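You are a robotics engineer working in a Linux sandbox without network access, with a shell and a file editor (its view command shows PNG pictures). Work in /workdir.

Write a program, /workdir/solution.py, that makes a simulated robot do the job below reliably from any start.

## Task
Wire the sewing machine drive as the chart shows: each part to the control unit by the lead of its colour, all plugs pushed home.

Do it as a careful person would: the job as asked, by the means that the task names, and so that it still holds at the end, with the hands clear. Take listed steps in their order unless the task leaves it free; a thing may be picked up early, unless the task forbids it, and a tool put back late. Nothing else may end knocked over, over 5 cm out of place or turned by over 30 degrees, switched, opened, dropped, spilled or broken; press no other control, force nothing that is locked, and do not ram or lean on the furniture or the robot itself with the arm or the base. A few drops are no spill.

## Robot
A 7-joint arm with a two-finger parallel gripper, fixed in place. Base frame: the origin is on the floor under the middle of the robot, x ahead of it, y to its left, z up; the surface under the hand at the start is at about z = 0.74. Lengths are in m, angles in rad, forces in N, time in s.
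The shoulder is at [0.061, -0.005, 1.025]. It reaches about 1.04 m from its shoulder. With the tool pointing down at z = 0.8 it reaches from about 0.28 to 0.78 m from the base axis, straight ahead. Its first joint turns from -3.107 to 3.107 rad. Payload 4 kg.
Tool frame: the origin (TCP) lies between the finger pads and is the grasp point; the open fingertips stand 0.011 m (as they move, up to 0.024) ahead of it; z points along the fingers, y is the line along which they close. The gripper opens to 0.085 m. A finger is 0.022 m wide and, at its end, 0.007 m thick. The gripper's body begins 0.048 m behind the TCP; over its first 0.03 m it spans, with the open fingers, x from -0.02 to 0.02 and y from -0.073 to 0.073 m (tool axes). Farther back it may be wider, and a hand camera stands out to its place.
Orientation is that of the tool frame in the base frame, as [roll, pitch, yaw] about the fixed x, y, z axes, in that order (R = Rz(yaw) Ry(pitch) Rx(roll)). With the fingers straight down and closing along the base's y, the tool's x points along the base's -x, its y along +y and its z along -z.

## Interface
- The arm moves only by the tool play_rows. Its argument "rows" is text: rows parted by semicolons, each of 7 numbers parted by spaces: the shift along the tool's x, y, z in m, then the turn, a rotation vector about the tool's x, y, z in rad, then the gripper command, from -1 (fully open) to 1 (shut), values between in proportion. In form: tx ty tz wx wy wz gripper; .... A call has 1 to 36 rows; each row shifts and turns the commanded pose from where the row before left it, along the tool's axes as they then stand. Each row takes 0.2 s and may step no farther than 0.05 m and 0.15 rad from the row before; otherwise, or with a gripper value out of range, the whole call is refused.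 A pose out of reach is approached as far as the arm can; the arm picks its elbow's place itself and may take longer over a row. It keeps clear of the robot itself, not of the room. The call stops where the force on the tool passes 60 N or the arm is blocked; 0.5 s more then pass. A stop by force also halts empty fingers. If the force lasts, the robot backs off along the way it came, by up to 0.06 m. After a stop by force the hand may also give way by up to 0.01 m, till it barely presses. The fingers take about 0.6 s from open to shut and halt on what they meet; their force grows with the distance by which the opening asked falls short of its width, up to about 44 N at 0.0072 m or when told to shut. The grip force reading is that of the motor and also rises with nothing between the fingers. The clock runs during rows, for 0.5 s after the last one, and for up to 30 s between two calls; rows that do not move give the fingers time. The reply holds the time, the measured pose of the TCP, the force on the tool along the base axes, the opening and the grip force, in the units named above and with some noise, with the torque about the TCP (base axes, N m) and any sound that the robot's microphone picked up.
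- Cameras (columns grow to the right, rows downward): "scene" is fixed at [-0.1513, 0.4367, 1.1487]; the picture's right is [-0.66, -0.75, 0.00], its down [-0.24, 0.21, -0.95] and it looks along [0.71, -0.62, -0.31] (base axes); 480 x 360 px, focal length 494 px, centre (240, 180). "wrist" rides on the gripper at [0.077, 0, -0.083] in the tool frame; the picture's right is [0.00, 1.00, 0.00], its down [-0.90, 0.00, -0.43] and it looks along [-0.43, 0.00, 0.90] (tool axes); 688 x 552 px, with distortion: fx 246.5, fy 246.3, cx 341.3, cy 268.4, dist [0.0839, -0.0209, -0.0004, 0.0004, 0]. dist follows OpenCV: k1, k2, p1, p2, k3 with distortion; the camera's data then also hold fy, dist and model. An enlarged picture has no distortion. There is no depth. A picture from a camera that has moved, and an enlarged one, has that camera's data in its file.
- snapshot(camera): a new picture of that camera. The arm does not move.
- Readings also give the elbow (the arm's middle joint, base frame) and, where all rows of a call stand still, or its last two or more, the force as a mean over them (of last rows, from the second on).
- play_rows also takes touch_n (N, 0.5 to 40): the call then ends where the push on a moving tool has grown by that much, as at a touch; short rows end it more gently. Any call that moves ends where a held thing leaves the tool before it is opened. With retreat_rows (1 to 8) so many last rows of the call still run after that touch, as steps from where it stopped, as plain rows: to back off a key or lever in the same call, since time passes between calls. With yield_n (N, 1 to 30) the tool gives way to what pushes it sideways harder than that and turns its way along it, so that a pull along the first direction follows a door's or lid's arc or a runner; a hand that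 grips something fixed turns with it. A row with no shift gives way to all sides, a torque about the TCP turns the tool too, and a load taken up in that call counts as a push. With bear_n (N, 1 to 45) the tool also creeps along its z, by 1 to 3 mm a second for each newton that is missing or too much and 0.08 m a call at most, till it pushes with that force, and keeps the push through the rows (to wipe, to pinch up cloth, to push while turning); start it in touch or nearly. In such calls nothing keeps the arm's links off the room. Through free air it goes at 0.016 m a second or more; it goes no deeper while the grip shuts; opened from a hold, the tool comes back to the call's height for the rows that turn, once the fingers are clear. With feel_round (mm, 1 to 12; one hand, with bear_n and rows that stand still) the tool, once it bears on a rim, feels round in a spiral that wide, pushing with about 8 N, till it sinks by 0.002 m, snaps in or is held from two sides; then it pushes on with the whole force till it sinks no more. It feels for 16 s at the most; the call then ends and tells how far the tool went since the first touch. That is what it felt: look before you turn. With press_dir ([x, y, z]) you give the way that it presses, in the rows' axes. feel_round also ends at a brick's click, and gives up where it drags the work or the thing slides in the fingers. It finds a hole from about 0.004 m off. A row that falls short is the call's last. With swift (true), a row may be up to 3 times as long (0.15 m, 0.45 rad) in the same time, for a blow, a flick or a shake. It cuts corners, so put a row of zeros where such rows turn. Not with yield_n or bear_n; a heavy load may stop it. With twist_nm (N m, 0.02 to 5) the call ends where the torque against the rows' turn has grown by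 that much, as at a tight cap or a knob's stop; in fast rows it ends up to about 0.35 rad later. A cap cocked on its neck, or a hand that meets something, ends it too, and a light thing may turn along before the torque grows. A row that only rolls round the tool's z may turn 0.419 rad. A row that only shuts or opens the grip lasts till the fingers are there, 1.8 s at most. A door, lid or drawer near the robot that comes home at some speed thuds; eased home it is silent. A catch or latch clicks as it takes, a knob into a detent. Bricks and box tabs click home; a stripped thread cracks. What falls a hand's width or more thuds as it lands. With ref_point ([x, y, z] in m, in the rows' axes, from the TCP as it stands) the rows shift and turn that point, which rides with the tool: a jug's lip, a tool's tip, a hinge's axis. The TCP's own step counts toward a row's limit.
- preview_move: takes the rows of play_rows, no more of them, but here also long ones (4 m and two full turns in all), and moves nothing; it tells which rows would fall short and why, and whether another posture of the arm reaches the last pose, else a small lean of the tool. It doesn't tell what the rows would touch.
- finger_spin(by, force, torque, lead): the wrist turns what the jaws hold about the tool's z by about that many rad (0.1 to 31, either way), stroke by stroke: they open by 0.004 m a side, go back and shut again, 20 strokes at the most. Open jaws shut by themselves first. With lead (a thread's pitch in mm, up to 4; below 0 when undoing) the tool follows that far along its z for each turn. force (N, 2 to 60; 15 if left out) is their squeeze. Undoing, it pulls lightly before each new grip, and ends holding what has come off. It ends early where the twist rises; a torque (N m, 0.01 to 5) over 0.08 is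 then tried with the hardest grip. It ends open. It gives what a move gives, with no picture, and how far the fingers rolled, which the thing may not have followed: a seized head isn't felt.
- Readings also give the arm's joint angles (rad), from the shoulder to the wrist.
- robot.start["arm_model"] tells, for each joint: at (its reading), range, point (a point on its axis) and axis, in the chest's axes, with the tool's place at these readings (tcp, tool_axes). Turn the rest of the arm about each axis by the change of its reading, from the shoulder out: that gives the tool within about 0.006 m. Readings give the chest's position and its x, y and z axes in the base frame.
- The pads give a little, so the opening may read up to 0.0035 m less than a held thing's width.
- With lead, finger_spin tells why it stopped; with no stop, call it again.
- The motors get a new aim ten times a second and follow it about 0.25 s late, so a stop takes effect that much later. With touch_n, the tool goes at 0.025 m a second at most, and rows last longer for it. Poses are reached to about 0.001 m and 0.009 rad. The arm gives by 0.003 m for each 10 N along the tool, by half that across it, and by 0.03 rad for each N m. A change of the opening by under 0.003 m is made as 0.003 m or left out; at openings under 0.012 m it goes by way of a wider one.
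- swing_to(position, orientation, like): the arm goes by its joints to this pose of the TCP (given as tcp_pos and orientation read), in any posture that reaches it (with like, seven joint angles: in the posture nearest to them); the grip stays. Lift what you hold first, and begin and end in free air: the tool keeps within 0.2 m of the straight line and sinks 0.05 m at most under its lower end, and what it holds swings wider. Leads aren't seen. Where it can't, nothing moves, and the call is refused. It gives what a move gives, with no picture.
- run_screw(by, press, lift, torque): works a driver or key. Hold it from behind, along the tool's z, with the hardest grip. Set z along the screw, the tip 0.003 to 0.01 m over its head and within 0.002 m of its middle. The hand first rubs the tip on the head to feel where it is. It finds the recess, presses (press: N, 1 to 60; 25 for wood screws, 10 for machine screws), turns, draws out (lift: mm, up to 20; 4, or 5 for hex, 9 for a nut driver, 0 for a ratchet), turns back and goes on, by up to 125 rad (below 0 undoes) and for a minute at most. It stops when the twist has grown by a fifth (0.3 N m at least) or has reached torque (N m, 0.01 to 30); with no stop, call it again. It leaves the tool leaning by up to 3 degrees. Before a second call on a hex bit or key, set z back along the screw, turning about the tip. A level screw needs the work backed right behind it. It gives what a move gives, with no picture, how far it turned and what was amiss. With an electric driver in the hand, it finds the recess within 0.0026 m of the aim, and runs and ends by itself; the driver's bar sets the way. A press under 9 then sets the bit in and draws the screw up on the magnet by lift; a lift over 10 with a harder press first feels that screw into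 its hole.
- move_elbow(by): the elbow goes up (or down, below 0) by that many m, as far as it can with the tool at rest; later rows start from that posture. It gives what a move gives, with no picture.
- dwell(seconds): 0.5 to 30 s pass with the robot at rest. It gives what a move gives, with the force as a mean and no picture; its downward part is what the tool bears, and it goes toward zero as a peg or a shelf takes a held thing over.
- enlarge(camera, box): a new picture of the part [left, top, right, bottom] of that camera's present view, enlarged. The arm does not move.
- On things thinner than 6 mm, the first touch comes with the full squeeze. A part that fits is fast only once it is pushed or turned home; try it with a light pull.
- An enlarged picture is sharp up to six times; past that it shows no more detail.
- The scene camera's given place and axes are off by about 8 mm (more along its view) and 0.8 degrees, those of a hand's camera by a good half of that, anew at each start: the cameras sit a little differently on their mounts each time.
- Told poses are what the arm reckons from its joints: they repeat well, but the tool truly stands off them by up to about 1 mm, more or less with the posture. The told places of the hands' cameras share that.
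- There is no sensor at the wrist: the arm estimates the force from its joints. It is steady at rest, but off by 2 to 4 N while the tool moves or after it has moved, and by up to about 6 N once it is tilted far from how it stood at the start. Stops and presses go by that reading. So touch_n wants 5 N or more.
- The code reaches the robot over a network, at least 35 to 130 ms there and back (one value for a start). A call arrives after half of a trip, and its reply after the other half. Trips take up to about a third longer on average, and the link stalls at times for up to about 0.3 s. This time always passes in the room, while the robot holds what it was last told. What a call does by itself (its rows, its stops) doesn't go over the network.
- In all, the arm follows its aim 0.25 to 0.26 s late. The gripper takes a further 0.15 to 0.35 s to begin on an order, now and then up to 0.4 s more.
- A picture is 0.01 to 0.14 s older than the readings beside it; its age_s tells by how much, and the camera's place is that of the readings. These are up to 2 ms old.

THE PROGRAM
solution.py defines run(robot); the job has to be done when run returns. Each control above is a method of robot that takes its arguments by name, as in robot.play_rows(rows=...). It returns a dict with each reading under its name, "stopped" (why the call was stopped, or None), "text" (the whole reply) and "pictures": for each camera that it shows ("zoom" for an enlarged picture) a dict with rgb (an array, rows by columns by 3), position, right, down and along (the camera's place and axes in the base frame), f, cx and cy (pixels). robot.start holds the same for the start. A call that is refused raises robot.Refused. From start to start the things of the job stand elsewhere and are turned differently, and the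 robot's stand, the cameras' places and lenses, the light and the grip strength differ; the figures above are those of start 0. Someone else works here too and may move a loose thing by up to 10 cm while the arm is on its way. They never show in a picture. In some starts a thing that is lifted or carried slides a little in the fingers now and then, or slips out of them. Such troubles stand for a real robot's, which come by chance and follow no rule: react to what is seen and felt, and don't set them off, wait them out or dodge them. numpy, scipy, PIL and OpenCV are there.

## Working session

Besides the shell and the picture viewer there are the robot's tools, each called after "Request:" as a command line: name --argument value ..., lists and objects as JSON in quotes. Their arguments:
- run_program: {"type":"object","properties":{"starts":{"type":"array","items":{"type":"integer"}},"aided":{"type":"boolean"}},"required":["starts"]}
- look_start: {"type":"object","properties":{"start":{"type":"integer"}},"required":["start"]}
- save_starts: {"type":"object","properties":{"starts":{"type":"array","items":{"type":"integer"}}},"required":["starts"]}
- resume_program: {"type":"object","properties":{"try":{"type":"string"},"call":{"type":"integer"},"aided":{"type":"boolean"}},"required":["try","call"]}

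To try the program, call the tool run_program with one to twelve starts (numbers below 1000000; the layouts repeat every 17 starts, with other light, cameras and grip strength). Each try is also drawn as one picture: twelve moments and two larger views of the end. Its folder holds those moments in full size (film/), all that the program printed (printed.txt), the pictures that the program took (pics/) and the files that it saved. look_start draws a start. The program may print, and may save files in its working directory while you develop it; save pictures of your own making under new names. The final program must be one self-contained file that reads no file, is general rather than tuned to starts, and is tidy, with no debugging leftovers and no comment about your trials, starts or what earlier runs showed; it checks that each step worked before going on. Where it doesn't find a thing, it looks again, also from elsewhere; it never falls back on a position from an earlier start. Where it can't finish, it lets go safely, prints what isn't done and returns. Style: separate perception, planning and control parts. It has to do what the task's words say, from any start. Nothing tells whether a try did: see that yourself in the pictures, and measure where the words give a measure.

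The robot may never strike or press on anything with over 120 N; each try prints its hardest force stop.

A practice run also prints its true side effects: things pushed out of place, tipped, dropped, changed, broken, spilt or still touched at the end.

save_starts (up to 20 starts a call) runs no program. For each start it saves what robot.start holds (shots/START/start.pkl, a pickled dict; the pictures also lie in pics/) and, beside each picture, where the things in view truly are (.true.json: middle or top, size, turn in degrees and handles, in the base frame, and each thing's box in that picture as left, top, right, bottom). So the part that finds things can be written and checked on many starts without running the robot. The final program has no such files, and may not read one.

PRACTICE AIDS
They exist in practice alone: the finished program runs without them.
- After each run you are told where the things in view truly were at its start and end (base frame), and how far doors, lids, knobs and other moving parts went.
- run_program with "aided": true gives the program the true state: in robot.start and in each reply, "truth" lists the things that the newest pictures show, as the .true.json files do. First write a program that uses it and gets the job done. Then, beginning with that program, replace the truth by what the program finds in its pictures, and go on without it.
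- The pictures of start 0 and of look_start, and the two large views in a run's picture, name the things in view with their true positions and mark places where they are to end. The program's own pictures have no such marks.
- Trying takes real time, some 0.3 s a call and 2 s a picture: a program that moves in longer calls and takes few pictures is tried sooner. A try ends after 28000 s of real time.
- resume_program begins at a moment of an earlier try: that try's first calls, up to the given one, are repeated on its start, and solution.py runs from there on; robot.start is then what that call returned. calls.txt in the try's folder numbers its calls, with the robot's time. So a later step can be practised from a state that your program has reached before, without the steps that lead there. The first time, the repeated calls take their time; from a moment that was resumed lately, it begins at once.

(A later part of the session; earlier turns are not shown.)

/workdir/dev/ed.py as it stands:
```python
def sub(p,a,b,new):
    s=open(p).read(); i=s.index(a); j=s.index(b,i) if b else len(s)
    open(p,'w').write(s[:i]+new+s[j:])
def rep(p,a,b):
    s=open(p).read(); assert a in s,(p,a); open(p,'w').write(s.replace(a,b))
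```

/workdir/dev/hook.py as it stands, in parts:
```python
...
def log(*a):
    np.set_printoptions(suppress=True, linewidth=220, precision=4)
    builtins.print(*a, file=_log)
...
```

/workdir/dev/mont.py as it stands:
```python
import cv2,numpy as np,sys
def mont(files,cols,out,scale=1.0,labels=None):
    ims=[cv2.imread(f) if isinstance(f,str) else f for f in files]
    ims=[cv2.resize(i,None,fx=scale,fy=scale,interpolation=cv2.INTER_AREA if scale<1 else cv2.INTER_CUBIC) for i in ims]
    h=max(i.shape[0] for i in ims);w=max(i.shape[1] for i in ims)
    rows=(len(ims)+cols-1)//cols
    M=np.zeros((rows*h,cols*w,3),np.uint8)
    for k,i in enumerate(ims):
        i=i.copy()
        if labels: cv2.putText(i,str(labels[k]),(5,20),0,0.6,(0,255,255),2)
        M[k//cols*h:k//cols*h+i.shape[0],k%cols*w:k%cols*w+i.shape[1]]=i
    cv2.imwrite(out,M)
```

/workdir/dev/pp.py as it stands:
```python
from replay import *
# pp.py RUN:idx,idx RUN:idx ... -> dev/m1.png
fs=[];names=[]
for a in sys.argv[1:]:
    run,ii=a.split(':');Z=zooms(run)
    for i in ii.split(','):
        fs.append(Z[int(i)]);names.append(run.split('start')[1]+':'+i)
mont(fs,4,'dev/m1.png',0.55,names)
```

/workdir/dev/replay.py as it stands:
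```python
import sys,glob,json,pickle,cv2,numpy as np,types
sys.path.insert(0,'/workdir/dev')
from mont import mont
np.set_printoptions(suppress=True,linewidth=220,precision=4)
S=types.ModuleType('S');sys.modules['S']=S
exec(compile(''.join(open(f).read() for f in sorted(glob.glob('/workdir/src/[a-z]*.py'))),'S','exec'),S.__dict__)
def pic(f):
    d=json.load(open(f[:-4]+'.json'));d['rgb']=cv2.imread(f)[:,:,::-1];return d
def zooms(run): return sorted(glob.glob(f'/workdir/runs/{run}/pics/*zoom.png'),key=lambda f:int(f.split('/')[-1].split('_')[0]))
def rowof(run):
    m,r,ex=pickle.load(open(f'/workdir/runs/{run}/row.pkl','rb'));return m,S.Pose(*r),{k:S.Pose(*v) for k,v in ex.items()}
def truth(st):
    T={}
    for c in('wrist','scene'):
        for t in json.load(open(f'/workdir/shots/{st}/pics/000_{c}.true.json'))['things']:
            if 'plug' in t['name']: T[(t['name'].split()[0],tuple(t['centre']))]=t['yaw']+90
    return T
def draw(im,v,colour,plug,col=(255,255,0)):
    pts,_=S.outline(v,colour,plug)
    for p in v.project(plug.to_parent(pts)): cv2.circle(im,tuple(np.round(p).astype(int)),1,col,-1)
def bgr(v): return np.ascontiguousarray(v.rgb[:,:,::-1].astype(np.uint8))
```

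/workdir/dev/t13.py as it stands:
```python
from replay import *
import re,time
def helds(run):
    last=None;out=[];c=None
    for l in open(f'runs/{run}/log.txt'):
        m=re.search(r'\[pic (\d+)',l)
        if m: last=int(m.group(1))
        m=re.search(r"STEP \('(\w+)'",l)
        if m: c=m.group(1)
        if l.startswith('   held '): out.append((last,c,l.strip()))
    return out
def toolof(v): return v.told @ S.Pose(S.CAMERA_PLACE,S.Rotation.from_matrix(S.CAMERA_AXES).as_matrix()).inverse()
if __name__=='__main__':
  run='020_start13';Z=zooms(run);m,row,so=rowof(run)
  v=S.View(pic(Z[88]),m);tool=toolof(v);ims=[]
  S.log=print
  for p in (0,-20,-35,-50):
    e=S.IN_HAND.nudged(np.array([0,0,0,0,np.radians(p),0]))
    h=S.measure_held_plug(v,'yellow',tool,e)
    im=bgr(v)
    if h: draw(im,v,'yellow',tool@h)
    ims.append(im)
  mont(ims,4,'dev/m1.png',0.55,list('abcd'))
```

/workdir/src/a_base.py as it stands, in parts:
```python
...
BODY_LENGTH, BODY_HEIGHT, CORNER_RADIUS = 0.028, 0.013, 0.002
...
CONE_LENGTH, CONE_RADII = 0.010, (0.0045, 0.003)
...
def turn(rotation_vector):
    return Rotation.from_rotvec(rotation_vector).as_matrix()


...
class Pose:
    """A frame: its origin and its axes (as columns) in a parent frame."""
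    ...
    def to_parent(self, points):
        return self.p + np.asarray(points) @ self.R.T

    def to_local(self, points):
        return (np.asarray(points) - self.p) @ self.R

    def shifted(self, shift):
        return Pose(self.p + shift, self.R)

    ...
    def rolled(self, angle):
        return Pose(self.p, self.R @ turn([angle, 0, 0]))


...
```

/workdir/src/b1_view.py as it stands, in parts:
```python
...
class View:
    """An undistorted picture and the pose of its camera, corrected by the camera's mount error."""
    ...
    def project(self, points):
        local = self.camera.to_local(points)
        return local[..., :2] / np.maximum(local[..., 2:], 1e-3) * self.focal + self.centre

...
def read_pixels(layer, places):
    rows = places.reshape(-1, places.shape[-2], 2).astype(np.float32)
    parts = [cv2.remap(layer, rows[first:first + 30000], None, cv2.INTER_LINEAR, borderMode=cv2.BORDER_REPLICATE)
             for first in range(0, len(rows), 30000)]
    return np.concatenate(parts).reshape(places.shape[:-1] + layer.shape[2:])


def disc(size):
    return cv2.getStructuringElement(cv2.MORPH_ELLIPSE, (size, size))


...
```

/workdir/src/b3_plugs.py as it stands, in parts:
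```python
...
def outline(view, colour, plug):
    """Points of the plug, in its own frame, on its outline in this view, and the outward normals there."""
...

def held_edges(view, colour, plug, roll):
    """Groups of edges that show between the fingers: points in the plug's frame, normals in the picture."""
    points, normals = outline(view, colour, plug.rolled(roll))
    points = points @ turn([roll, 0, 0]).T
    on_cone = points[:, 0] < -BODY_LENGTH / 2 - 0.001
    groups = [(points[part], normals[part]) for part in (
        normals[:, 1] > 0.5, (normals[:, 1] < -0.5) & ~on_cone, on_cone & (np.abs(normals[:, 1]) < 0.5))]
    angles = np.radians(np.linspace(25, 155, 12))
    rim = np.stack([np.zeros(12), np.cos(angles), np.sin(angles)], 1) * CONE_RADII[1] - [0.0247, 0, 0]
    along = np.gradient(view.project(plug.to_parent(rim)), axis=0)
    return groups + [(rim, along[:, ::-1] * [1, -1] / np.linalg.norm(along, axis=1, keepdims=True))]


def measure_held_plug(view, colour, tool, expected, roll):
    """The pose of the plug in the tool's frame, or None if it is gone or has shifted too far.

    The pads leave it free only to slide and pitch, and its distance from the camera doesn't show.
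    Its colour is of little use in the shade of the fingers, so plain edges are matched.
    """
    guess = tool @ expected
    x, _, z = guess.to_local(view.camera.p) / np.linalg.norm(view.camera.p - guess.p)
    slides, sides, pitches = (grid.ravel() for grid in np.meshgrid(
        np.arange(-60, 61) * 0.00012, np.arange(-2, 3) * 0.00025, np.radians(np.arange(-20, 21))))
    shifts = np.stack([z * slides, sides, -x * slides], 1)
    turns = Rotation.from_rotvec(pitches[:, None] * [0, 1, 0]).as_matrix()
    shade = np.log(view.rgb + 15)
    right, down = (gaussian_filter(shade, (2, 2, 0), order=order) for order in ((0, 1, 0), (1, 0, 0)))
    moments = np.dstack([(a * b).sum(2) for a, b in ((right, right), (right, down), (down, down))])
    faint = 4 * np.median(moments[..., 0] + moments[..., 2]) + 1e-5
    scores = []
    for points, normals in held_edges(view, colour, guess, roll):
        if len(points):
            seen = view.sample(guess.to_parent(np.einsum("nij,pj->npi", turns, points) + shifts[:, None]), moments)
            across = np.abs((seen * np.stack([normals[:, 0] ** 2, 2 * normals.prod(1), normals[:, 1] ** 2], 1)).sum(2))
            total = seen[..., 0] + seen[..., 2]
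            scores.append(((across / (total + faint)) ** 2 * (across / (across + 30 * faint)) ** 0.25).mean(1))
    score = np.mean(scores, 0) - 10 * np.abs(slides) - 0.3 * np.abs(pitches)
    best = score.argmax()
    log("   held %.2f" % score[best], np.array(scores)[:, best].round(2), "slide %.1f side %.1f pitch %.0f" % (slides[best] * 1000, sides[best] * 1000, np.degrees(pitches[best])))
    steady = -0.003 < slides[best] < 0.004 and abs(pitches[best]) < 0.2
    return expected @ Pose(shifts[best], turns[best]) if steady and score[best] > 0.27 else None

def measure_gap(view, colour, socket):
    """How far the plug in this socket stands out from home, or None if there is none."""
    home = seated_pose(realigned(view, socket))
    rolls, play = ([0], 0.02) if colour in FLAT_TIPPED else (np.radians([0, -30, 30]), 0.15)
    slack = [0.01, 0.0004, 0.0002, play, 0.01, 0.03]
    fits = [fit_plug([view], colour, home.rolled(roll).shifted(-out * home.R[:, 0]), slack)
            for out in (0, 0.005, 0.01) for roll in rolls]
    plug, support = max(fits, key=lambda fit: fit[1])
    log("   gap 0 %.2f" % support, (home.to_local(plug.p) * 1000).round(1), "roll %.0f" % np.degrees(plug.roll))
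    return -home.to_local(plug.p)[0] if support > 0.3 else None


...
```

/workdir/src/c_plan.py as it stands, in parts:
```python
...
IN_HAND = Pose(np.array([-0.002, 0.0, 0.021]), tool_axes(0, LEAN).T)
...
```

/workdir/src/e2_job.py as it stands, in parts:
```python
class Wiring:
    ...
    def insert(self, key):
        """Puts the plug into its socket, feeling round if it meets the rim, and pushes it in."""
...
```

Request:
run_program --starts '[5,6,9,12,14,15]'

```text
start 5: the program ran to its end; ended at 2470 s after 1317 calls; force stops 0; side effects: none; picture: runs/024_start5/film.png
truly, at the start (base frame, m): green lead middle [0.646, 0.095, 0.744]; green plug middle [0.532, 0.175, 0.746], turned 46.0 degrees; green plug middle [0.559, 0.209, 0.746], turned 45.0 degrees; blue lead middle [0.551, 0.103, 0.743]; blue plug middle [0.421, 0.163, 0.746], turned 58.0 degrees; blue plug middle [0.447, 0.197, 0.746], turned 50.0 degrees; yellow lead middle [0.34, 0.475, 0.743]; yellow plug middle [0.388, 0.342, 0.746], turned -151.0 degrees; yellow plug middle [0.428, 0.364, 0.746], turned -151.0 degrees; white lead middle [0.322, 0.598, 0.743]; white plug middle [0.38, 0.488, 0.746], turned -168.0 degrees; white plug middle [0.425, 0.498, 0.746], turned -168.0 degrees; red lead middle [0.593, 0.32, 0.743]; red plug middle [0.479, 0.389, 0.746], turned 61.0 degrees; red plug middle [0.501, 0.429, 0.746], turned 61.0 degrees
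truly, at the end (base frame, m): green lead middle [0.32, 0.501, 0.759]; green plug middle [0.286, 0.647, 0.782], turned -44.0 degrees; green plug middle [0.464, 0.47, 0.782], turned -46.0 degrees; blue lead middle [0.354, 0.392, 0.758]; blue plug middle [0.393, 0.542, 0.782], turned -44.0 degrees; blue plug middle [0.494, 0.441, 0.782], turned -45.0 degrees; yellow lead middle [0.491, 0.258, 0.756]; yellow plug middle [0.647, 0.287, 0.782], turned -46.0 degrees; yellow plug middle [0.524, 0.41, 0.782], turned -44.0 degrees; white lead middle [0.596, 0.19, 0.766]; white plug middle [0.78, 0.152, 0.782], turned -46.0 degrees; white plug middle [0.552, 0.38, 0.782], turned -45.0 degrees; red lead middle [0.593, 0.206, 0.763]; red plug middle [0.582, 0.35, 0.782], turned -45.0 degrees; red plug middle [0.716, 0.215, 0.782], turned -46.0 degrees
All ten plugs are home.

start 6: the program ran to its end; ended at 830 s after 475 calls; force stops 0; side effects: none; picture: runs/024_start6/film.png
truly, at the start (base frame, m): green lead middle [0.533, 0.133, 0.744]; green plug middle [0.436, 0.235, 0.746], turned 38.0 degrees; green plug middle [0.472, 0.261, 0.746], turned 35.0 degrees; blue lead middle [0.485, 0.096, 0.744]; blue plug middle [0.363, 0.169, 0.746], turned 52.0 degrees; blue plug middle [0.386, 0.196, 0.746], turned 49.0 degrees; yellow lead middle [0.176, 0.352, 0.743]; yellow plug middle [0.265, 0.241, 0.746], turned -132.0 degrees; yellow plug middle [0.295, 0.276, 0.746], turned -132.0 degrees; white lead middle [0.303, 0.445, 0.743]; white plug middle [0.362, 0.318, 0.746], turned -146.0 degrees; white plug middle [0.4, 0.344, 0.746], turned -146.0 degrees; red lead middle [0.664, 0.116, 0.743]; red plug middle [0.555, 0.204, 0.746], turned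 42.0 degrees; red plug middle [0.589, 0.234, 0.746], turned 42.0 degrees
truly, at the end (base frame, m): green lead middle [0.293, 0.395, 0.759]; green plug middle [0.287, 0.576, 0.782], turned -43.0 degrees; green plug middle [0.464, 0.399, 0.782], turned -46.0 degrees; blue lead middle [0.368, 0.338, 0.76]; blue plug middle [0.393, 0.471, 0.782], turned -45.0 degrees; blue plug middle [0.494, 0.37, 0.782], turned -45.0 degrees; yellow lead middle [0.496, 0.179, 0.766]; yellow plug middle [0.647, 0.216, 0.782], turned -45.0 degrees; yellow plug middle [0.524, 0.34, 0.782], turned -45.0 degrees; white lead middle [0.611, 0.137, 0.774]; white plug middle [0.78, 0.081, 0.782], turned -45.0 degrees; white plug middle [0.552, 0.309, 0.782], turned -44.0 degrees; red lead middle [0.567, 0.138, 0.769]; red plug middle [0.582, 0.279, 0.782], turned 135.0 degrees; red plug middle [0.716, 0.144, 0.782], turned -46.0 degrees
All ten plugs are home.

start 9: the program ran to its end; ended at 2549 s after 1415 calls; force stops 0; side effects: none; picture: runs/024_start9/film.png
truly, at the start (base frame, m): green lead middle [0.617, 0.043, 0.743]; green plug middle [0.544, 0.164, 0.746], turned 22.0 degrees; green plug middle [0.587, 0.181, 0.746], turned 22.0 degrees; blue lead middle [0.583, 0.16, 0.745]; blue plug middle [0.466, 0.234, 0.746], turned 51.0 degrees; blue plug middle [0.495, 0.27, 0.746], turned 51.0 degrees; yellow lead middle [0.333, 0.426, 0.744]; yellow plug middle [0.401, 0.301, 0.746], turned -144.0 degrees; yellow plug middle [0.435, 0.33, 0.746], turned -138.0 degrees; white lead middle [0.306, 0.52, 0.744]; white plug middle [0.421, 0.444, 0.746], turned -115.0 degrees; white plug middle [0.442, 0.482, 0.746], turned -114.0 degrees; red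 lead middle [0.651, 0.217, 0.743]; red plug middle [0.542, 0.306, 0.746], turned 41.0 degrees; red plug middle [0.577, 0.336, 0.746], turned 41.0 degrees
truly, at the end (base frame, m): green lead middle [0.343, 0.481, 0.771]; green plug middle [0.287, 0.647, 0.782], turned -45.0 degrees; green plug middle [0.463, 0.469, 0.782], turned -46.0 degrees; blue lead middle [0.372, 0.38, 0.758]; blue plug middle [0.393, 0.541, 0.782], turned -44.0 degrees; blue plug middle [0.494, 0.44, 0.782], turned -45.0 degrees; yellow lead middle [0.485, 0.267, 0.769]; yellow plug middle [0.647, 0.287, 0.782], turned -46.0 degrees; yellow plug middle [0.523, 0.409, 0.782], turned -42.0 degrees; white lead middle [0.657, 0.142, 0.764]; white plug middle [0.706, 0.133, 0.746], turned -54.0 degrees; white plug middle [0.78, 0.151, 0.781], turned 134.0 degrees; red lead middle [0.581, 0.206, 0.771]; red plug middle [0.582, 0.349, 0.782], turned 137.0 degrees; red plug middle [0.717, 0.214, 0.781], turned -45.0 degrees
Not home: white at the unit

start 12: the program ran to its end; ended at 1260 s after 732 calls; force stops 1, the hardest at 74 N; side effects: none; picture: runs/024_start12/film.png
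truly, at the start (base frame, m): green lead middle [0.432, -0.32, 0.743]; green plug middle [0.4, -0.18, 0.746], turned 7.0 degrees; green plug middle [0.419, -0.186, 0.746], turned 16.0 degrees; blue lead middle [0.281, -0.334, 0.742]; blue plug middle [0.304, -0.194, 0.746], turned -19.0 degrees; blue plug middle [0.348, -0.208, 0.746], turned -19.0 degrees; yellow lead middle [0.432, 0.045, 0.743]; yellow plug middle [0.356, -0.074, 0.746], turned 160.0 degrees; yellow plug middle [0.398, -0.094, 0.746], turned 156.0 degrees; white lead middle [0.432, 0.139, 0.745]; white plug middle [0.482, 0.01, 0.747], turned -148.0 degrees; white plug middle [0.517, 0.026, 0.747], turned -153.0 degrees; red lead middle [0.498, -0.227, 0.743]; red plug middle [0.503, -0.09, 0.746], turned -6.0 degrees; red plug middle [0.549, -0.094, 0.746], turned -14.0 degrees
truly, at the end (base frame, m): green lead middle [0.438, 0.129, 0.76]; green plug middle [0.561, 0.255, 0.782], turned -90.0 degrees; green plug middle [0.56, 0.004, 0.782], turned -91.0 degrees; blue lead middle [0.426, 0.033, 0.76]; blue plug middle [0.561, 0.105, 0.782], turned -90.0 degrees; blue plug middle [0.561, -0.038, 0.782], turned -90.0 degrees; yellow lead middle [0.429, -0.17, 0.769]; yellow plug middle [0.56, -0.255, 0.782], turned -90.0 degrees; yellow plug middle [0.56, -0.08, 0.782], turned -90.0 degrees; white lead middle [0.459, -0.27, 0.785]; white plug middle [0.559, -0.122, 0.782], turned -90.0 degrees; white plug middle [0.559, -0.445, 0.782], turned -91.0 degrees; red lead middle [0.445, -0.249, 0.771]; red plug middle [0.559, -0.355, 0.782], turned -91.0 degrees; red plug middle [0.558, -0.164, 0.782], turned -89.0 degrees
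All ten plugs are home.

start 14: the program ran to its end; ended at 1140 s after 629 calls; force stops 0; side effects: none; picture: runs/024_start14/film.png
truly, at the start (base frame, m): green lead middle [0.639, -0.009, 0.743]; green plug middle [0.532, 0.083, 0.746], turned 40.0 degrees; green plug middle [0.567, 0.113, 0.746], turned 40.0 degrees; blue lead middle [0.481, 0.045, 0.743]; blue plug middle [0.383, 0.148, 0.746], turned 34.0 degrees; blue plug middle [0.421, 0.174, 0.746], turned 34.0 degrees; yellow lead middle [0.328, 0.354, 0.743]; yellow plug middle [0.419, 0.244, 0.746], turned -131.0 degrees; yellow plug middle [0.449, 0.279, 0.746], turned -131.0 degrees; white lead middle [0.322, 0.501, 0.743]; white plug middle [0.41, 0.391, 0.746], turned -132.0 degrees; white plug middle [0.44, 0.426, 0.746], turned -132.0 degrees; red lead middle [0.599, 0.122, 0.743]; red plug middle [0.514, 0.237, 0.746], turned 7.0 degrees; red plug middle [0.559, 0.242, 0.746], turned 7.0 degrees
truly, at the end (base frame, m): green lead middle [0.3, 0.411, 0.76]; green plug middle [0.287, 0.577, 0.782], turned -45.0 degrees; green plug middle [0.464, 0.399, 0.782], turned 135.0 degrees; blue lead middle [0.355, 0.329, 0.774]; blue plug middle [0.494, 0.37, 0.782], turned 70.0 degrees; blue plug middle [0.393, 0.471, 0.782], turned -45.0 degrees; yellow lead middle [0.491, 0.185, 0.763]; yellow plug middle [0.647, 0.216, 0.782], turned -45.0 degrees; yellow plug middle [0.524, 0.34, 0.782], turned -45.0 degrees; white lead middle [0.617, 0.116, 0.764]; white plug middle [0.552, 0.309, 0.782], turned -44.0 degrees; white plug middle [0.78, 0.081, 0.783], turned -45.0 degrees; red lead middle [0.574, 0.135, 0.763]; red plug middle [0.582, 0.279, 0.782], turned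 136.0 degrees; red plug middle [0.717, 0.144, 0.782], turned 135.0 degrees
All ten plugs are home.

start 15: the program ran to its end; ended at 810 s after 476 calls; force stops 0; side effects: none; picture: runs/024_start15/film.png
truly, at the start (base frame, m): green lead middle [0.507, 0.175, 0.743]; green plug middle [0.398, 0.265, 0.746], turned 41.0 degrees; green plug middle [0.432, 0.296, 0.746], turned 41.0 degrees; blue lead middle [0.531, 0.034, 0.743]; blue plug middle [0.417, 0.119, 0.746], turned 44.0 degrees; blue plug middle [0.45, 0.151, 0.746], turned 44.0 degrees; yellow lead middle [0.119, 0.537, 0.743]; yellow plug middle [0.178, 0.408, 0.746], turned -147.0 degrees; yellow plug middle [0.213, 0.432, 0.746], turned -145.0 degrees; white lead middle [0.185, 0.556, 0.744]; white plug middle [0.291, 0.468, 0.746], turned -121.0 degrees; white plug middle [0.314, 0.501, 0.746], turned -117.0 degrees; red lead middle [0.593, 0.249, 0.743]; red plug middle [0.477, 0.313, 0.746], turned 64.0 degrees; red plug middle [0.497, 0.355, 0.746], turned 64.0 degrees
truly, at the end (base frame, m): green lead middle [0.312, 0.42, 0.775]; green plug middle [0.251, 0.612, 0.782], turned -44.0 degrees; green plug middle [0.429, 0.434, 0.782], turned -45.0 degrees; blue lead middle [0.342, 0.35, 0.76]; blue plug middle [0.358, 0.506, 0.782], turned -45.0 degrees; blue plug middle [0.459, 0.405, 0.782], turned -45.0 degrees; yellow lead middle [0.439, 0.25, 0.767]; yellow plug middle [0.612, 0.252, 0.782], turned -46.0 degrees; yellow plug middle [0.488, 0.375, 0.782], turned -45.0 degrees; white lead middle [0.584, 0.18, 0.774]; white plug middle [0.745, 0.116, 0.782], turned -45.0 degrees; white plug middle [0.517, 0.344, 0.782], turned -43.0 degrees;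 red lead middle [0.532, 0.167, 0.763]; red plug middle [0.546, 0.314, 0.782], turned -44.0 degrees; red plug middle [0.681, 0.18, 0.782], turned -45.0 degrees
All ten plugs are home.
```

```bash
cd /workdir; python dev/brief.py 024_start5 024_start9 | cut -c1-170
```

```text
== 024_start5
m0 p37 green-u g60 F35s 0.3 |
m1 p44 green-p IND116 put STOP(out of reach [0.271, 0.974, -0.049, 2.529, -)
m2 p49 green-p g20 F34s -0.0 |
m3 p56 white-u IND202 [p57]!the fingers closed to 0.0 mm
m4 p61 white-u [p63]!no way to grip the cable
m5 p67 white-p IND169 put
m6 p72 white-u IND126 put
m7 p77 red-p [p79]!no way to grip the cable
m8 p83 red-p [p85]!no way to grip the cable
m9 p89 red-u g20 F34s 0.4 |
m10 p96 red-p IND169 [p97]!the fingers closed to 0.0 mm
m11 p101 red-p IND25 put
m12 p105 red-p IND48 [p105]!the fingers closed to 0.0 mm
m13 p109 red-p IND14 put
m14 p113 red-p g0 F25s -0.1 |
m15 p120 blue-p g8 F27s 0.1 |
m16 p127 blue-u g0 F29s 0.1 |
m17 p134 yellow-u g0 slide 0.04 low F34s 0.2 |
m18 p141 yellow-p g1 low F30s 0.1 |
m19 p148 white-u IND5 put
m20 p154 white-u IND151 [p155]!the fingers closed to 0.0 mm
m21 p159 white-u g125 low [p161]held0.19,1.0,-2 [p161]!the plug isn't in the fingers as it shou put
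m22 p165 white-p g0 slide 0.04 low [p167]held0.32,2.0,-3 F26 13.0? | [p168]!the plug isn't in its socket
m23 p172 white-u meas0.39 IND139 put
m24 p177 white-p g0 low [p179]held0.33,0.7,5 feel F34 4.1 F25 B6.8s -0.0 |
m25 p185 white-u g0 slide 0.04 low [p187]held0.19,7.2,1 [p187]!the plug isn't in the fingers as it shou put
m26 p191 white-u g5 low [p193]held0.26,0.0,0 [p193]!the plug isn't in the fingers as it shou put
m27 p197 white-u g12 [p199]held0.22,7.2,1 [p199]!the plug isn't in the fingers as it shou put
m28 p203 white-u g7 [p205]held0.22,0.4,0 [p205]!the plug isn't in the fingers as it shou put
m29 p209 white-u g6 [p211]held0.25,6.2,0 [p211]!the plug isn't in the fingers as it shou put
m30 p215 white-u g4 [p217]held0.21,0.0,-1 [p217]!the plug isn't in the fingers as it shou put
m31 p221 white-u g9 [p223]held0.25,6.2,0 [p223]!the plug isn't in the fingers as it shou put
m32 p227 white-u g1 low [p229]held0.21,0.1,0 [p229]!the plug isn't in the fingers as it shou put
m33 p233 white-u g0 low [p235]held0.24,0.6,-1 [p235]!the plug isn't in the fingers as it shou put
m34 p239 white-u g2 [p241]held0.23,-0.1,0 [p241]!the plug isn't in the fingers as it shou put
m35 p245 white-u g9 [p247]held0.27,6.0,-1 [p247]!the plug isn't in the fingers as it shou put
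m36 p251 white-u g2 [p253]held0.21,0.0,1 [p253]!the plug isn't in the fingers as it shou put
m37 p257 white-u g7 [p259]held0.25,6.0,0 [p259]!the plug isn't in the fingers as it shou put
m38 p263 white-u g1 [p265]held0.25,0.2,-1 [p265]!the plug isn't in the fingers as it shou put
m39 p269 white-u g13 [p271]held0.30,6.5,2 [p271]!the plug isn't in the fingers as it shou put
m40 p275 white-u g2 [p277]held0.22,0.2,0 [p277]!the plug isn't in the fingers as it shou put
m41 p281 white-u g2 [p283]held0.25,0.5,-1 [p283]!the plug isn't in the fingers as it shou put
m42 p287 white-u g0 [p289]held0.21,0.8,0 [p289]!the plug isn't in the fingers as it shou put
m43 p293 white-u g5 low [p295]held0.21,0.1,0 [p295]!the plug isn't in the fingers as it shou put
m44 p299 white-u g14 F24s 0.3 | 0.3 | 0.0 | 0.5 | 1.6 F55 B8.0 0.2 | 0.3 | 0.4 | 0.3 | 0.2 | 0.3 | 0.2 |
== 024_start9
m0 p25 blue-u g4 F35s 0.1 |
m1 p32 blue-p g2 [p34]held0.32,1.1,1 STOP(it sank and bears again, or is held from two) feel F38s 0.0 |
m2 p39 green-u g72 F27s 0.4 |
m3 p46 green-p g0 feel F38s 0.2 |
m4 p53 red-p IND157 [p54]!the fingers closed to 0.0 mm
m5 p58 red-p IND26 put
m6 p64 red-u g98 [p66]held0.29,5.3,-7 [p66]!the plug isn't in the fingers as it shou put
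m7 p70 red-p g0 F29s 0.1 |
m8 p77 red-u g8 feel F33s -0.0 |
m9 p84 yellow-u g0 low F30s 0.2 |
m10 p91 yellow-p g0 low F30s 0.4 |
m11 p98 white-u IND178 [p99]!the fingers closed to 0.0 mm
m12 p103 white-u IND167 slide -0.03 put
m13 p108 white-p g0 slide 0.04 low [p110]held0.16,0.6,0 [p110]!the plug isn't in the fingers as it shou put
m14 p114 white-p g15 low [p116]held0.17,0.8,-1 [p116]!the plug isn't in the fingers as it shou put
m15 p120 white-u g130 low [p121]!the force on the tool changed by as much put
m16 p125 white-u g136 low [p127]held0.20,-2.2,0 [p127]!the plug isn't in the fingers as it shou put
m17 p131 white-p IND26 put
m18 p137 white-p g1 low [p139]held0.21,1.3,0 [p139]!the plug isn't in the fingers as it shou put
m19 p143 white-p g35 low [p145]held0.21,7.2,-1 [p145]!the plug isn't in the fingers as it shou put
m20 p149 white-u meas0.17 IND42 put
m21 p155 white-p g48 low [p157]held0.23,4.6,5 [p157]!the plug isn't in the fingers as it shou put
m22 p161 white-p g7 low [p163]held0.20,-0.1,3 [p163]!the plug isn't in the fingers as it shou put
m23 p167 white-p g0 low [p169]held0.18,-1.1,1 [p169]!the plug isn't in the fingers as it shou put
m24 p173 white-u meas0.39 IND29 put
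m25 p179 white-p g41 low [p181]held0.15,3.5,-16 [p181]!the plug isn't in the fingers as it shou put
m26 p185 white-u IND123 put
m27 p191 white-u IND136 put
m28 p196 white-u g8 low [p198]held0.18,1.0,2 [p198]!the plug isn't in the fingers as it shou put
m29 p202 white-p g0 low [p204]held0.22,0.8,2 [p204]!the plug isn't in the fingers as it shou put
m30 p208 white-p g0 low [p210]held0.19,1.6,-2 [p210]!the plug isn't in the fingers as it shou put
m31 p214 white-u g126 low [p215]!the force on the tool changed by as much put
m32 p219 white-u meas0.40 g196 low [p220]!the force on the tool changed by as much put
m33 p224 white-p g0 low [p226]held0.21,1.7,-1 [p226]!the plug isn't in the fingers as it shou put
m34 p230 white-p g0 low [p232]held0.25,1.4,0 [p232]!the plug isn't in the fingers as it shou put
m35 p236 white-u meas0.30 IND180 put
m36 p242 white-u g3 slide 0.04 low [p244]held0.28,-0.2,1 F38s 0.3 |
m37 p249 white-p IND63 put
m38 p255 white-p meas0.09 IND92 [p257]!the fingers closed to 0.4 mm
m39 p261 white-p IND51 put STOP(the arm was blocked) [p261]!the arm was blocked STOP(the arm was blocked) [p261]!the arm was blocked STOP(the arm was blocked) [p261]!the 
m40 p265 white-p g50 slide 0.04 low [p267]held0.21,0.8,-4 [p267]!the plug isn't in the fingers as it shou put
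m41 p271 white-p g0 low [p273]held0.24,1.1,0 [p273]!the plug isn't in the fingers as it shou put
m42 p277 white-p g4 low [p279]held0.24,7.2,-2 [p279]!the plug isn't in the fingers as it shou put
m43 p283 white-p g46 slide 0.04 low feel STOP(the arm was blocked) 6.4 F25 B7.9 6.2 F27 B6.8 6.1 F30 B7.9 5.2 F26 B0.0 6.2 | 6.1 F26 B7.6 6.1 F27 B7.9 6.1 STOP(the arm wa
```

```bash
cd /workdir && python dev/brief.py 024_start6 024_start12 024_start14 024_start15 | cut -c1-170
```

```text
== 024_start6
m0 p25 red-p IND148 put
m1 p30 red-p g19 F25s 0.2 |
m2 p37 red-u g96 F31s 0.3 |
m3 p44 white-u g0 F31s 0.2 |
m4 p51 white-p g0 [p53]held0.31,0.0,-4 F28s 0.2 |
m5 p58 green-u g0 F34s 0.4 |
m6 p65 green-p IND162 [p66]!something is in the fingers' way
m7 p70 green-p g19 low F33s 0.0 |
m8 p77 yellow-p g4 F28s 0.4 |
m9 p84 yellow-u g0 F28s 0.4 |
m10 p91 blue-p g0 low F32s 0.4 |
m11 p98 blue-u g0 F33s 0.3 | 0.4 | 0.5 | 0.5 | 0.3 | 0.4 | 0.4 | 0.2 | 0.3 | 0.2 | 0.3 |
== 024_start12
m0 p25 white-u g1 [p27]held0.27,-0.5,0 [p27]!the plug isn't in the fingers as it shou put
m1 p31 green-u IND27 put
m2 p37 green-u IND161 put
m3 p42 green-u g18 F26s 0.0 |
m4 p49 green-p IND144 put
m5 p54 green-p IND138 put
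m6 p59 green-p g10 F31s 0.1 |
m7 p66 red-p IND149 put
m8 p71 red-p g7 F26s 0.1 |
m9 p78 red-u g2 F32s 0.3 |
m10 p85 white-u g0 [p87]held0.33,0.7,0 F35s 0.2 |
m11 p92 white-p IND2 put
m12 p98 white-p g32 F27s 0.2 |
m13 p105 blue-p g14 F29s 0.3 |
m14 p112 blue-u g0 F29s 0.1 |
m15 p119 yellow-p g14 low F28s 0.3 |
m16 p126 yellow-u IND25 put
m17 p132 yellow-u IND134 slide -0.03 put
m18 p137 yellow-u IND139 put
m19 p142 yellow-u IND122 put STOP(the force on the tool passed its limit at 74) [p143]!the force on the tool passed its limit a
m20 p147 yellow-u g19 STOP(it sank and bears again, or is held from two) feel F35s 0.3 | 0.4 | 0.1 | 0.4 | 0.3 | 1.6 F37 B8.1 0.1 | 0.3 | 0.1 | 0.1 | 0.2 | 0.1 |
== 024_start14
m0 p38 green-u g103 [p40]held0.39,0.2,-10 STOP(it sank and bears again, or is held from two) feel F37 12.6 B3.6 7.5? | [p42]!the plug isn't in its socket
m1 p46 white-u IND4 put
m2 p52 green-p g100 feel F38 4.1 F38 B8.0s 0.2 |
m3 p60 green-u g0 F27s 0.0 |
m4 p67 red-u IND2 put
m5 p73 red-u IND6 put
m6 p79 red-p g0 F26s -0.0 |
m7 p86 red-u g19 F30s 0.3 |
m8 p93 white-u g0 slide 0.04 low [p95]held0.32,1.3,1 F31s -0.0 |
m9 p100 white-p IND14 put
m10 p104 white-p g81 feel F29s -0.2 |
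m11 p111 blue-p g0 F27s 0.3 |
m12 p118 blue-u g0 F29s 0.0 |
m13 p125 yellow-u g0 low F34s 0.3 |
m14 p132 yellow-p g0 low F30s 0.2 | -0.1 | 0.0 | 0.2 | 0.3 | -0.1 | 0.3 | 0.0 | 0.0 | 0.2 | 0.1 |
== 024_start15
m0 p25 blue-p g1 F37s 0.3 |
m1 p32 blue-u g64 F29s 0.2 |
m2 p39 red-u meas0.46 [p41]!no way to grip the cable
m3 p45 red-p IND194 [p46]!the fingers closed to 0.0 mm
m4 p50 red-u g20 F32s 0.1 |
m5 p57 red-p g31 F27s -0.0 |
m6 p64 white-u g19 F24s 0.5 |
m7 p71 white-p g0 low F27s 0.2 |
m8 p78 green-u g3 low F30s 0.1 |
m9 p85 green-p g7 low F33s 0.1 |
m10 p92 yellow-p g0 low F31s 0.2 |
m11 p99 yellow-u g88 slide 0.04 low F34s 0.3 | 0.3 | 0.0 | 0.3 | 0.5 | 0.2 | 0.3 | 0.2 | 0.1 | 0.2 | 0.1 |
```

```bash
cd /workdir && python dev/pp.py 024_start5:161,167,193,199,205,211,301 024_start9:110,116,145,181,244
```

```text
(no output)
```

View /workdir/dev/m1.png

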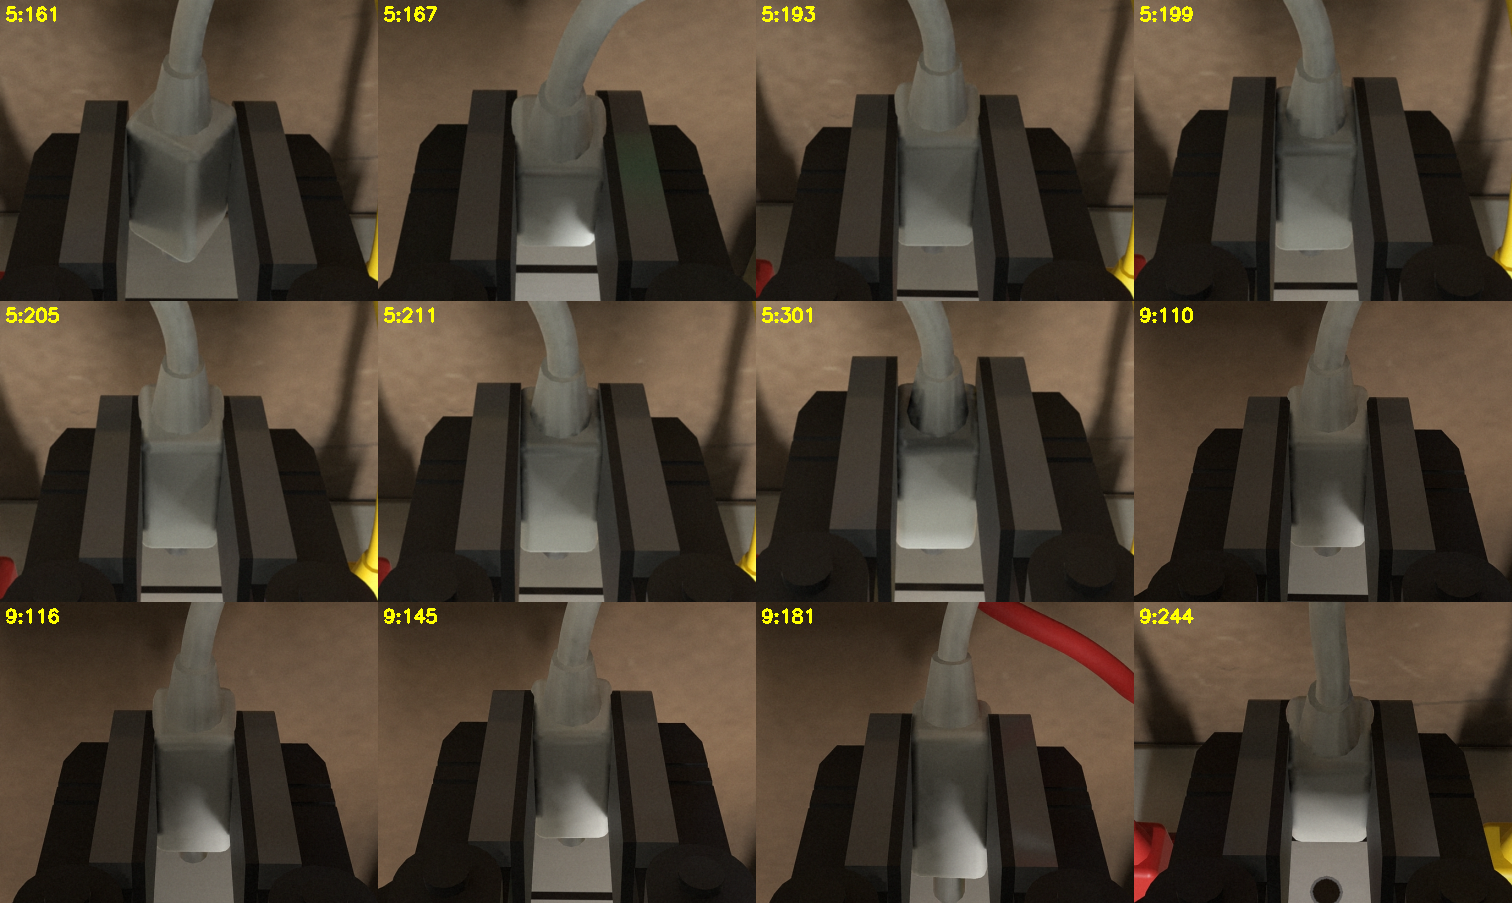

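```bash
cd /workdir && cat > dev/t18.py <<'E'
from replay import *
ims=[]
for run,i in (('024_start5',199),('024_start9',110),('024_start5',167)):
    v=S.View(pic(zooms(run)[i]),rowof(run)[0]); a=v.rgb[20:540,200:490]
    L=np.log(cv2.GaussianBlur(a,(0,0),1.5)+10)
    g=L.mean(2); hp=g-cv2.GaussianBlur(g,(0,0),12)
    c=L[...,0]-L[...,2]
    ims+=[np.clip(128+hp*500,0,255).astype(np.uint8),np.clip(c*450+20,0,255).astype(np.uint8)]
cv2.imwrite('dev/m1.png',np.hstack(ims))
E
python dev/t18.py; python dev/brief.py 024_start9 | tail -n 3 | cut -c1-900;  python dev/brief.py 024_start9 | grep ^m39 | cut -c1-600
```

```text
m41 p271 white-p g0 low [p273]held0.24,1.1,0 [p273]!the plug isn't in the fingers as it shou put
m42 p277 white-p g4 low [p279]held0.24,7.2,-2 [p279]!the plug isn't in the fingers as it shou put
m43 p283 white-p g46 slide 0.04 low feel STOP(the arm was blocked) 6.4 F25 B7.9 6.2 F27 B6.8 6.1 F30 B7.9 5.2 F26 B0.0 6.2 | 6.1 F26 B7.6 6.1 F27 B7.9 6.1 STOP(the arm was blocked) B7.6s 1.2 | 1.3 STOP(the arm was blocked) B7.6 1.4 | 0.7 | 0.4 | 6.1? | [p299]!the plug isn't in its socket
m39 p261 white-p IND51 put STOP(the arm was blocked) [p261]!the arm was blocked STOP(the arm was blocked) [p261]!the arm was blocked STOP(the arm was blocked) [p261]!the arm was blocked STOP(the arm was blocked) [p261]!the arm was blocked STOP(the arm was blocked) [p261]!the arm was blocked
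```

View /workdir/dev/m1.png

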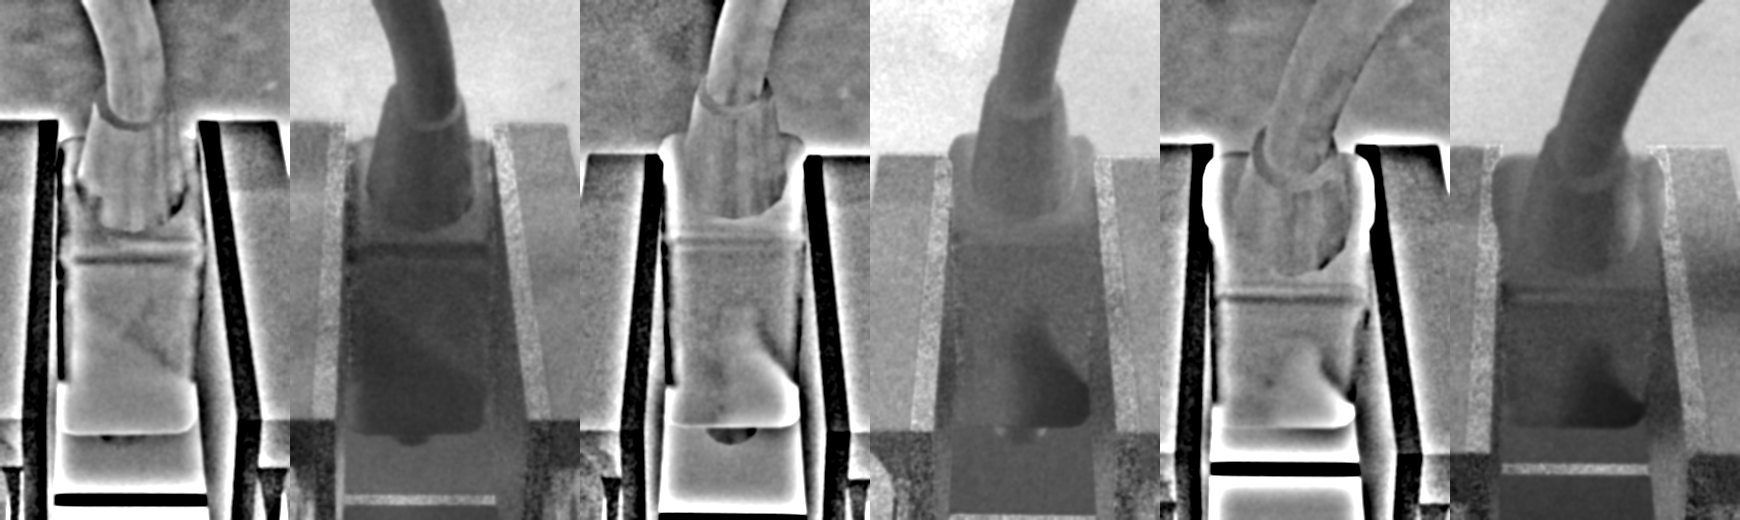

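```bash
cd /workdir && cat > /tmp/e4.py <<'E'
import sys; sys.path.insert(0,'/workdir/dev')
from ed import *
B3='/workdir/src/b3_plugs.py'
sub(B3,'def held_edges','def measure_gap','''def held_edges(view, colour, plug, roll):
    """The edges that show between the fingers: for each, points in the plug's frame and normals in the picture."""
    rolling = turn([roll, 0, 0])
    points, normals = outline(view, colour, plug.rolled(roll))
    points = points @ rolling.T
    on_cone = points[:, 0] < -BODY_LENGTH / 2 - 0.001
    left = points[:, 1] > 0
    front, back = normals[:, 1] > 0.5, (normals[:, 1] < -0.5) & ~on_cone
    flanks = on_cone & (np.abs(normals[:, 1]) < 0.5)
    edges = [(points[part], normals[part]) for kind in (front, back, flanks) for part in (kind & left, kind & ~left)]
    angles = np.radians(np.linspace(35, 145, 10))
    arc = np.stack([np.zeros(10), np.cos(angles), np.sin(angles)], 1)
    ridge = np.linspace([0.0006, 0.004, BODY_HEIGHT / 2 - 0.0006], [0.0006, -0.004, BODY_HEIGHT / 2 - 0.0006], 10)
    for line in (arc * CONE_RADII[0], arc * CONE_RADII[1] - [CONE_LENGTH + 0.0007, 0, 0], ridge @ rolling.T):
        line = line - [BODY_LENGTH / 2, 0, 0]
        along = np.gradient(view.project(plug.to_parent(line)), axis=0)
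        edges.append((line, along[:, ::-1] * [1, -1] / np.linalg.norm(along, axis=1, keepdims=True)))
    return [(points, normals) for points, normals in edges if len(points)]


def edge_slopes(view):
    """The slopes of brightness and hue to the right and downward, scaled so that any clear edge reaches 1."""
    shades = np.log(view.rgb + 10) @ np.float32([[0.33, 0.33, 0.33], [2, 0, -2], [-1, 2, -1]]).T
    slopes = np.array([gaussian_filter(shades, (2.5, 2.5, 0), order=order) for order in ((0, 1, 0), (1, 0, 0))])
    steepness = np.sqrt((slopes ** 2).sum((0, 3)))
    return slopes / (cv2.dilate(steepness, disc(9)) + 1.5 * np.median(steepness))[..., None]


def measure_held_plug(view, colour, tool, expected, roll):
    """The pose of the plug in the tool's frame, or None if it is gone or has shifted too far.

    The pads leave it free only to slide and pitch, and its distance from the camera doesn't show.
    Its colour is of little use in the shade of the fingers, so plain edges are matched.
    """
    guess = tool @ expected
    x, _, z = guess.to_local(view.camera.p) / np.linalg.norm(view.camera.p - guess.p)
    slides, sides, pitches = (grid.ravel() for grid in np.meshgrid(
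        np.arange(-60, 61) * 0.00012, np.arange(-2, 3) * 0.00025, np.radians(np.arange(-30, 31))))
    shifts = np.stack([z * slides, sides, -x * slides], 1)
    turns = Rotation.from_rotvec(pitches[:, None] * [0, 1, 0]).as_matrix()
    slopes = edge_slopes(view)
    scores = []
    for points, normals in held_edges(view, colour, guess, roll):
        pixels = view.project(guess.to_parent(np.einsum("nij,pj->npi", turns, points) + shifts[:, None]))
        across = sum(read_pixels(slope, pixels) * part[:, None] for slope, part in zip(slopes, normals.T))
        scores.append(np.linalg.norm(across.mean(1), axis=1))
    score = np.mean(scores, 0) - 10 * np.abs(slides) - 0.15 * np.abs(pitches)
    best = score.argmax()
    log("   held %.2f" % score[best], np.array(scores)[:, best].round(2), "slide %.1f side %.1f pitch %.0f" % (slides[best] * 1000, sides[best] * 1000, np.degrees(pitches[best])))
    steady = -0.003 < slides[best] < 0.004 and abs(pitches[best]) < 0.2
    measure_held_plug.last = expected @ Pose(shifts[best], turns[best]), score[best], slides[best], pitches[best]
    return expected @ Pose(shifts[best], turns[best]) if steady and score[best] > 0.27 else None


''')
E
python /tmp/e4.py; cat > dev/t14.py <<'E'
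from t13 import *
# t14.py RUN:i,j ... overlays
def expected_for(v,tool):
    # the crop is centred on the expected plug
    best=None
    lens=pickle.load(open('shots/0/start.pkl','rb'))['pictures']['wrist']
    return S.IN_HAND
out=[];S.log=lambda *a:out.append(a)
def one(run,i,c,roll=0):
    v=S.View(pic(zooms(run)[i]),rowof(run)[0]);tool=toolof(v)
    S.measure_held_plug(v,c,tool,S.IN_HAND.shifted([-0.0015,0,0]),roll)
    return v,tool,S.measure_held_plug.last
if __name__=='__main__':
  ims=[];names=[]
  for a in sys.argv[1:]:
    run,ii=a.split(':');H={i:c for i,c,_ in helds(run)}
    for i in ii.split(','):
        roll=0
        if '@' in i: i,roll=i.split('@');roll=np.radians(float(roll))
        i=int(i);t=time.time();v,tool,(h,s,sl,p)=one(run,i,H[i],roll)
        im=np.clip(bgr(v)*1.5,0,255).astype(np.uint8)
        for pts,_ in S.held_edges(v,H[i],tool@h,roll):
            for q in v.project((tool@h).to_parent(pts)): cv2.circle(im,tuple(np.round(q).astype(int)),2,(255,0,255),-1)
        ims.append(np.ascontiguousarray(im[:,190:500]));names.append('%d %.2f %.1f %.0f'%(i,s,sl*1000,np.degrees(p)))
        print(run,i,out[-1][1],'%.1fs'%(time.time()-t))
  mont(ims,8,'dev/m1.png',0.7,names)
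E
python dev/t14.py 024_start5:161@40,167,193,199,205,211,301 024_start9:110,116,145,181,244,66 024_start14:40 023_start10:95 024_start12:27
```

```text
024_start5 161 [0.34 0.37 0.52 0.57 0.77 0.62 0.22 0.3  0.17] 0.4s
024_start5 167 [0.74 0.75 0.27 0.42 0.35 0.41 0.11 0.13 0.39] 0.3s
024_start5 193 [0.66 0.65 0.69 0.69 0.58 0.81 0.35 0.34 0.12] 0.3s
024_start5 199 [0.66 0.67 0.41 0.38 0.5  0.79 0.1  0.44 0.48] 0.3s
024_start5 205 [0.64 0.68 0.59 0.69 0.75 0.81 0.3  0.3  0.37] 0.3s
024_start5 211 [0.7  0.66 0.43 0.4  0.73 0.77 0.13 0.41 0.07] 0.3s
024_start5 301 [0.76 0.73 0.42 0.5  0.29 0.63 0.17 0.12 0.41] 0.3s
024_start9 110 [0.73 0.33 0.59 0.7  0.39 0.49 0.34 0.09 0.54] 0.3s
024_start9 116 [0.72 0.34 0.67 0.74 0.41 0.56 0.26 0.15 0.47] 0.3s
024_start9 145 [0.73 0.41 0.65 0.71 0.49 0.58 0.38 0.08 0.41] 0.3s
024_start9 181 [0.68 0.29 0.44 0.45 0.52 0.22 0.48 0.39 0.37] 0.3s
024_start9 244 [0.72 0.65 0.62 0.3  0.44 0.16 0.25 0.13 0.18] 0.3s
024_start9 66 [0.84 0.76 0.88 0.59 0.86 0.57 0.38 0.5  0.52] 0.3s
024_start14 40 [0.75 0.85 0.16 0.74 0.91 0.72 0.34 0.15 0.6 ] 0.3s
023_start10 95 [0.28 0.35 0.29 0.78 0.61 0.66 0.23 0.26 0.44] 0.4s
024_start12 27 [0.68 0.6  0.62 0.64 0.48 0.76 0.2  0.07 0.07] 0.3s
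```

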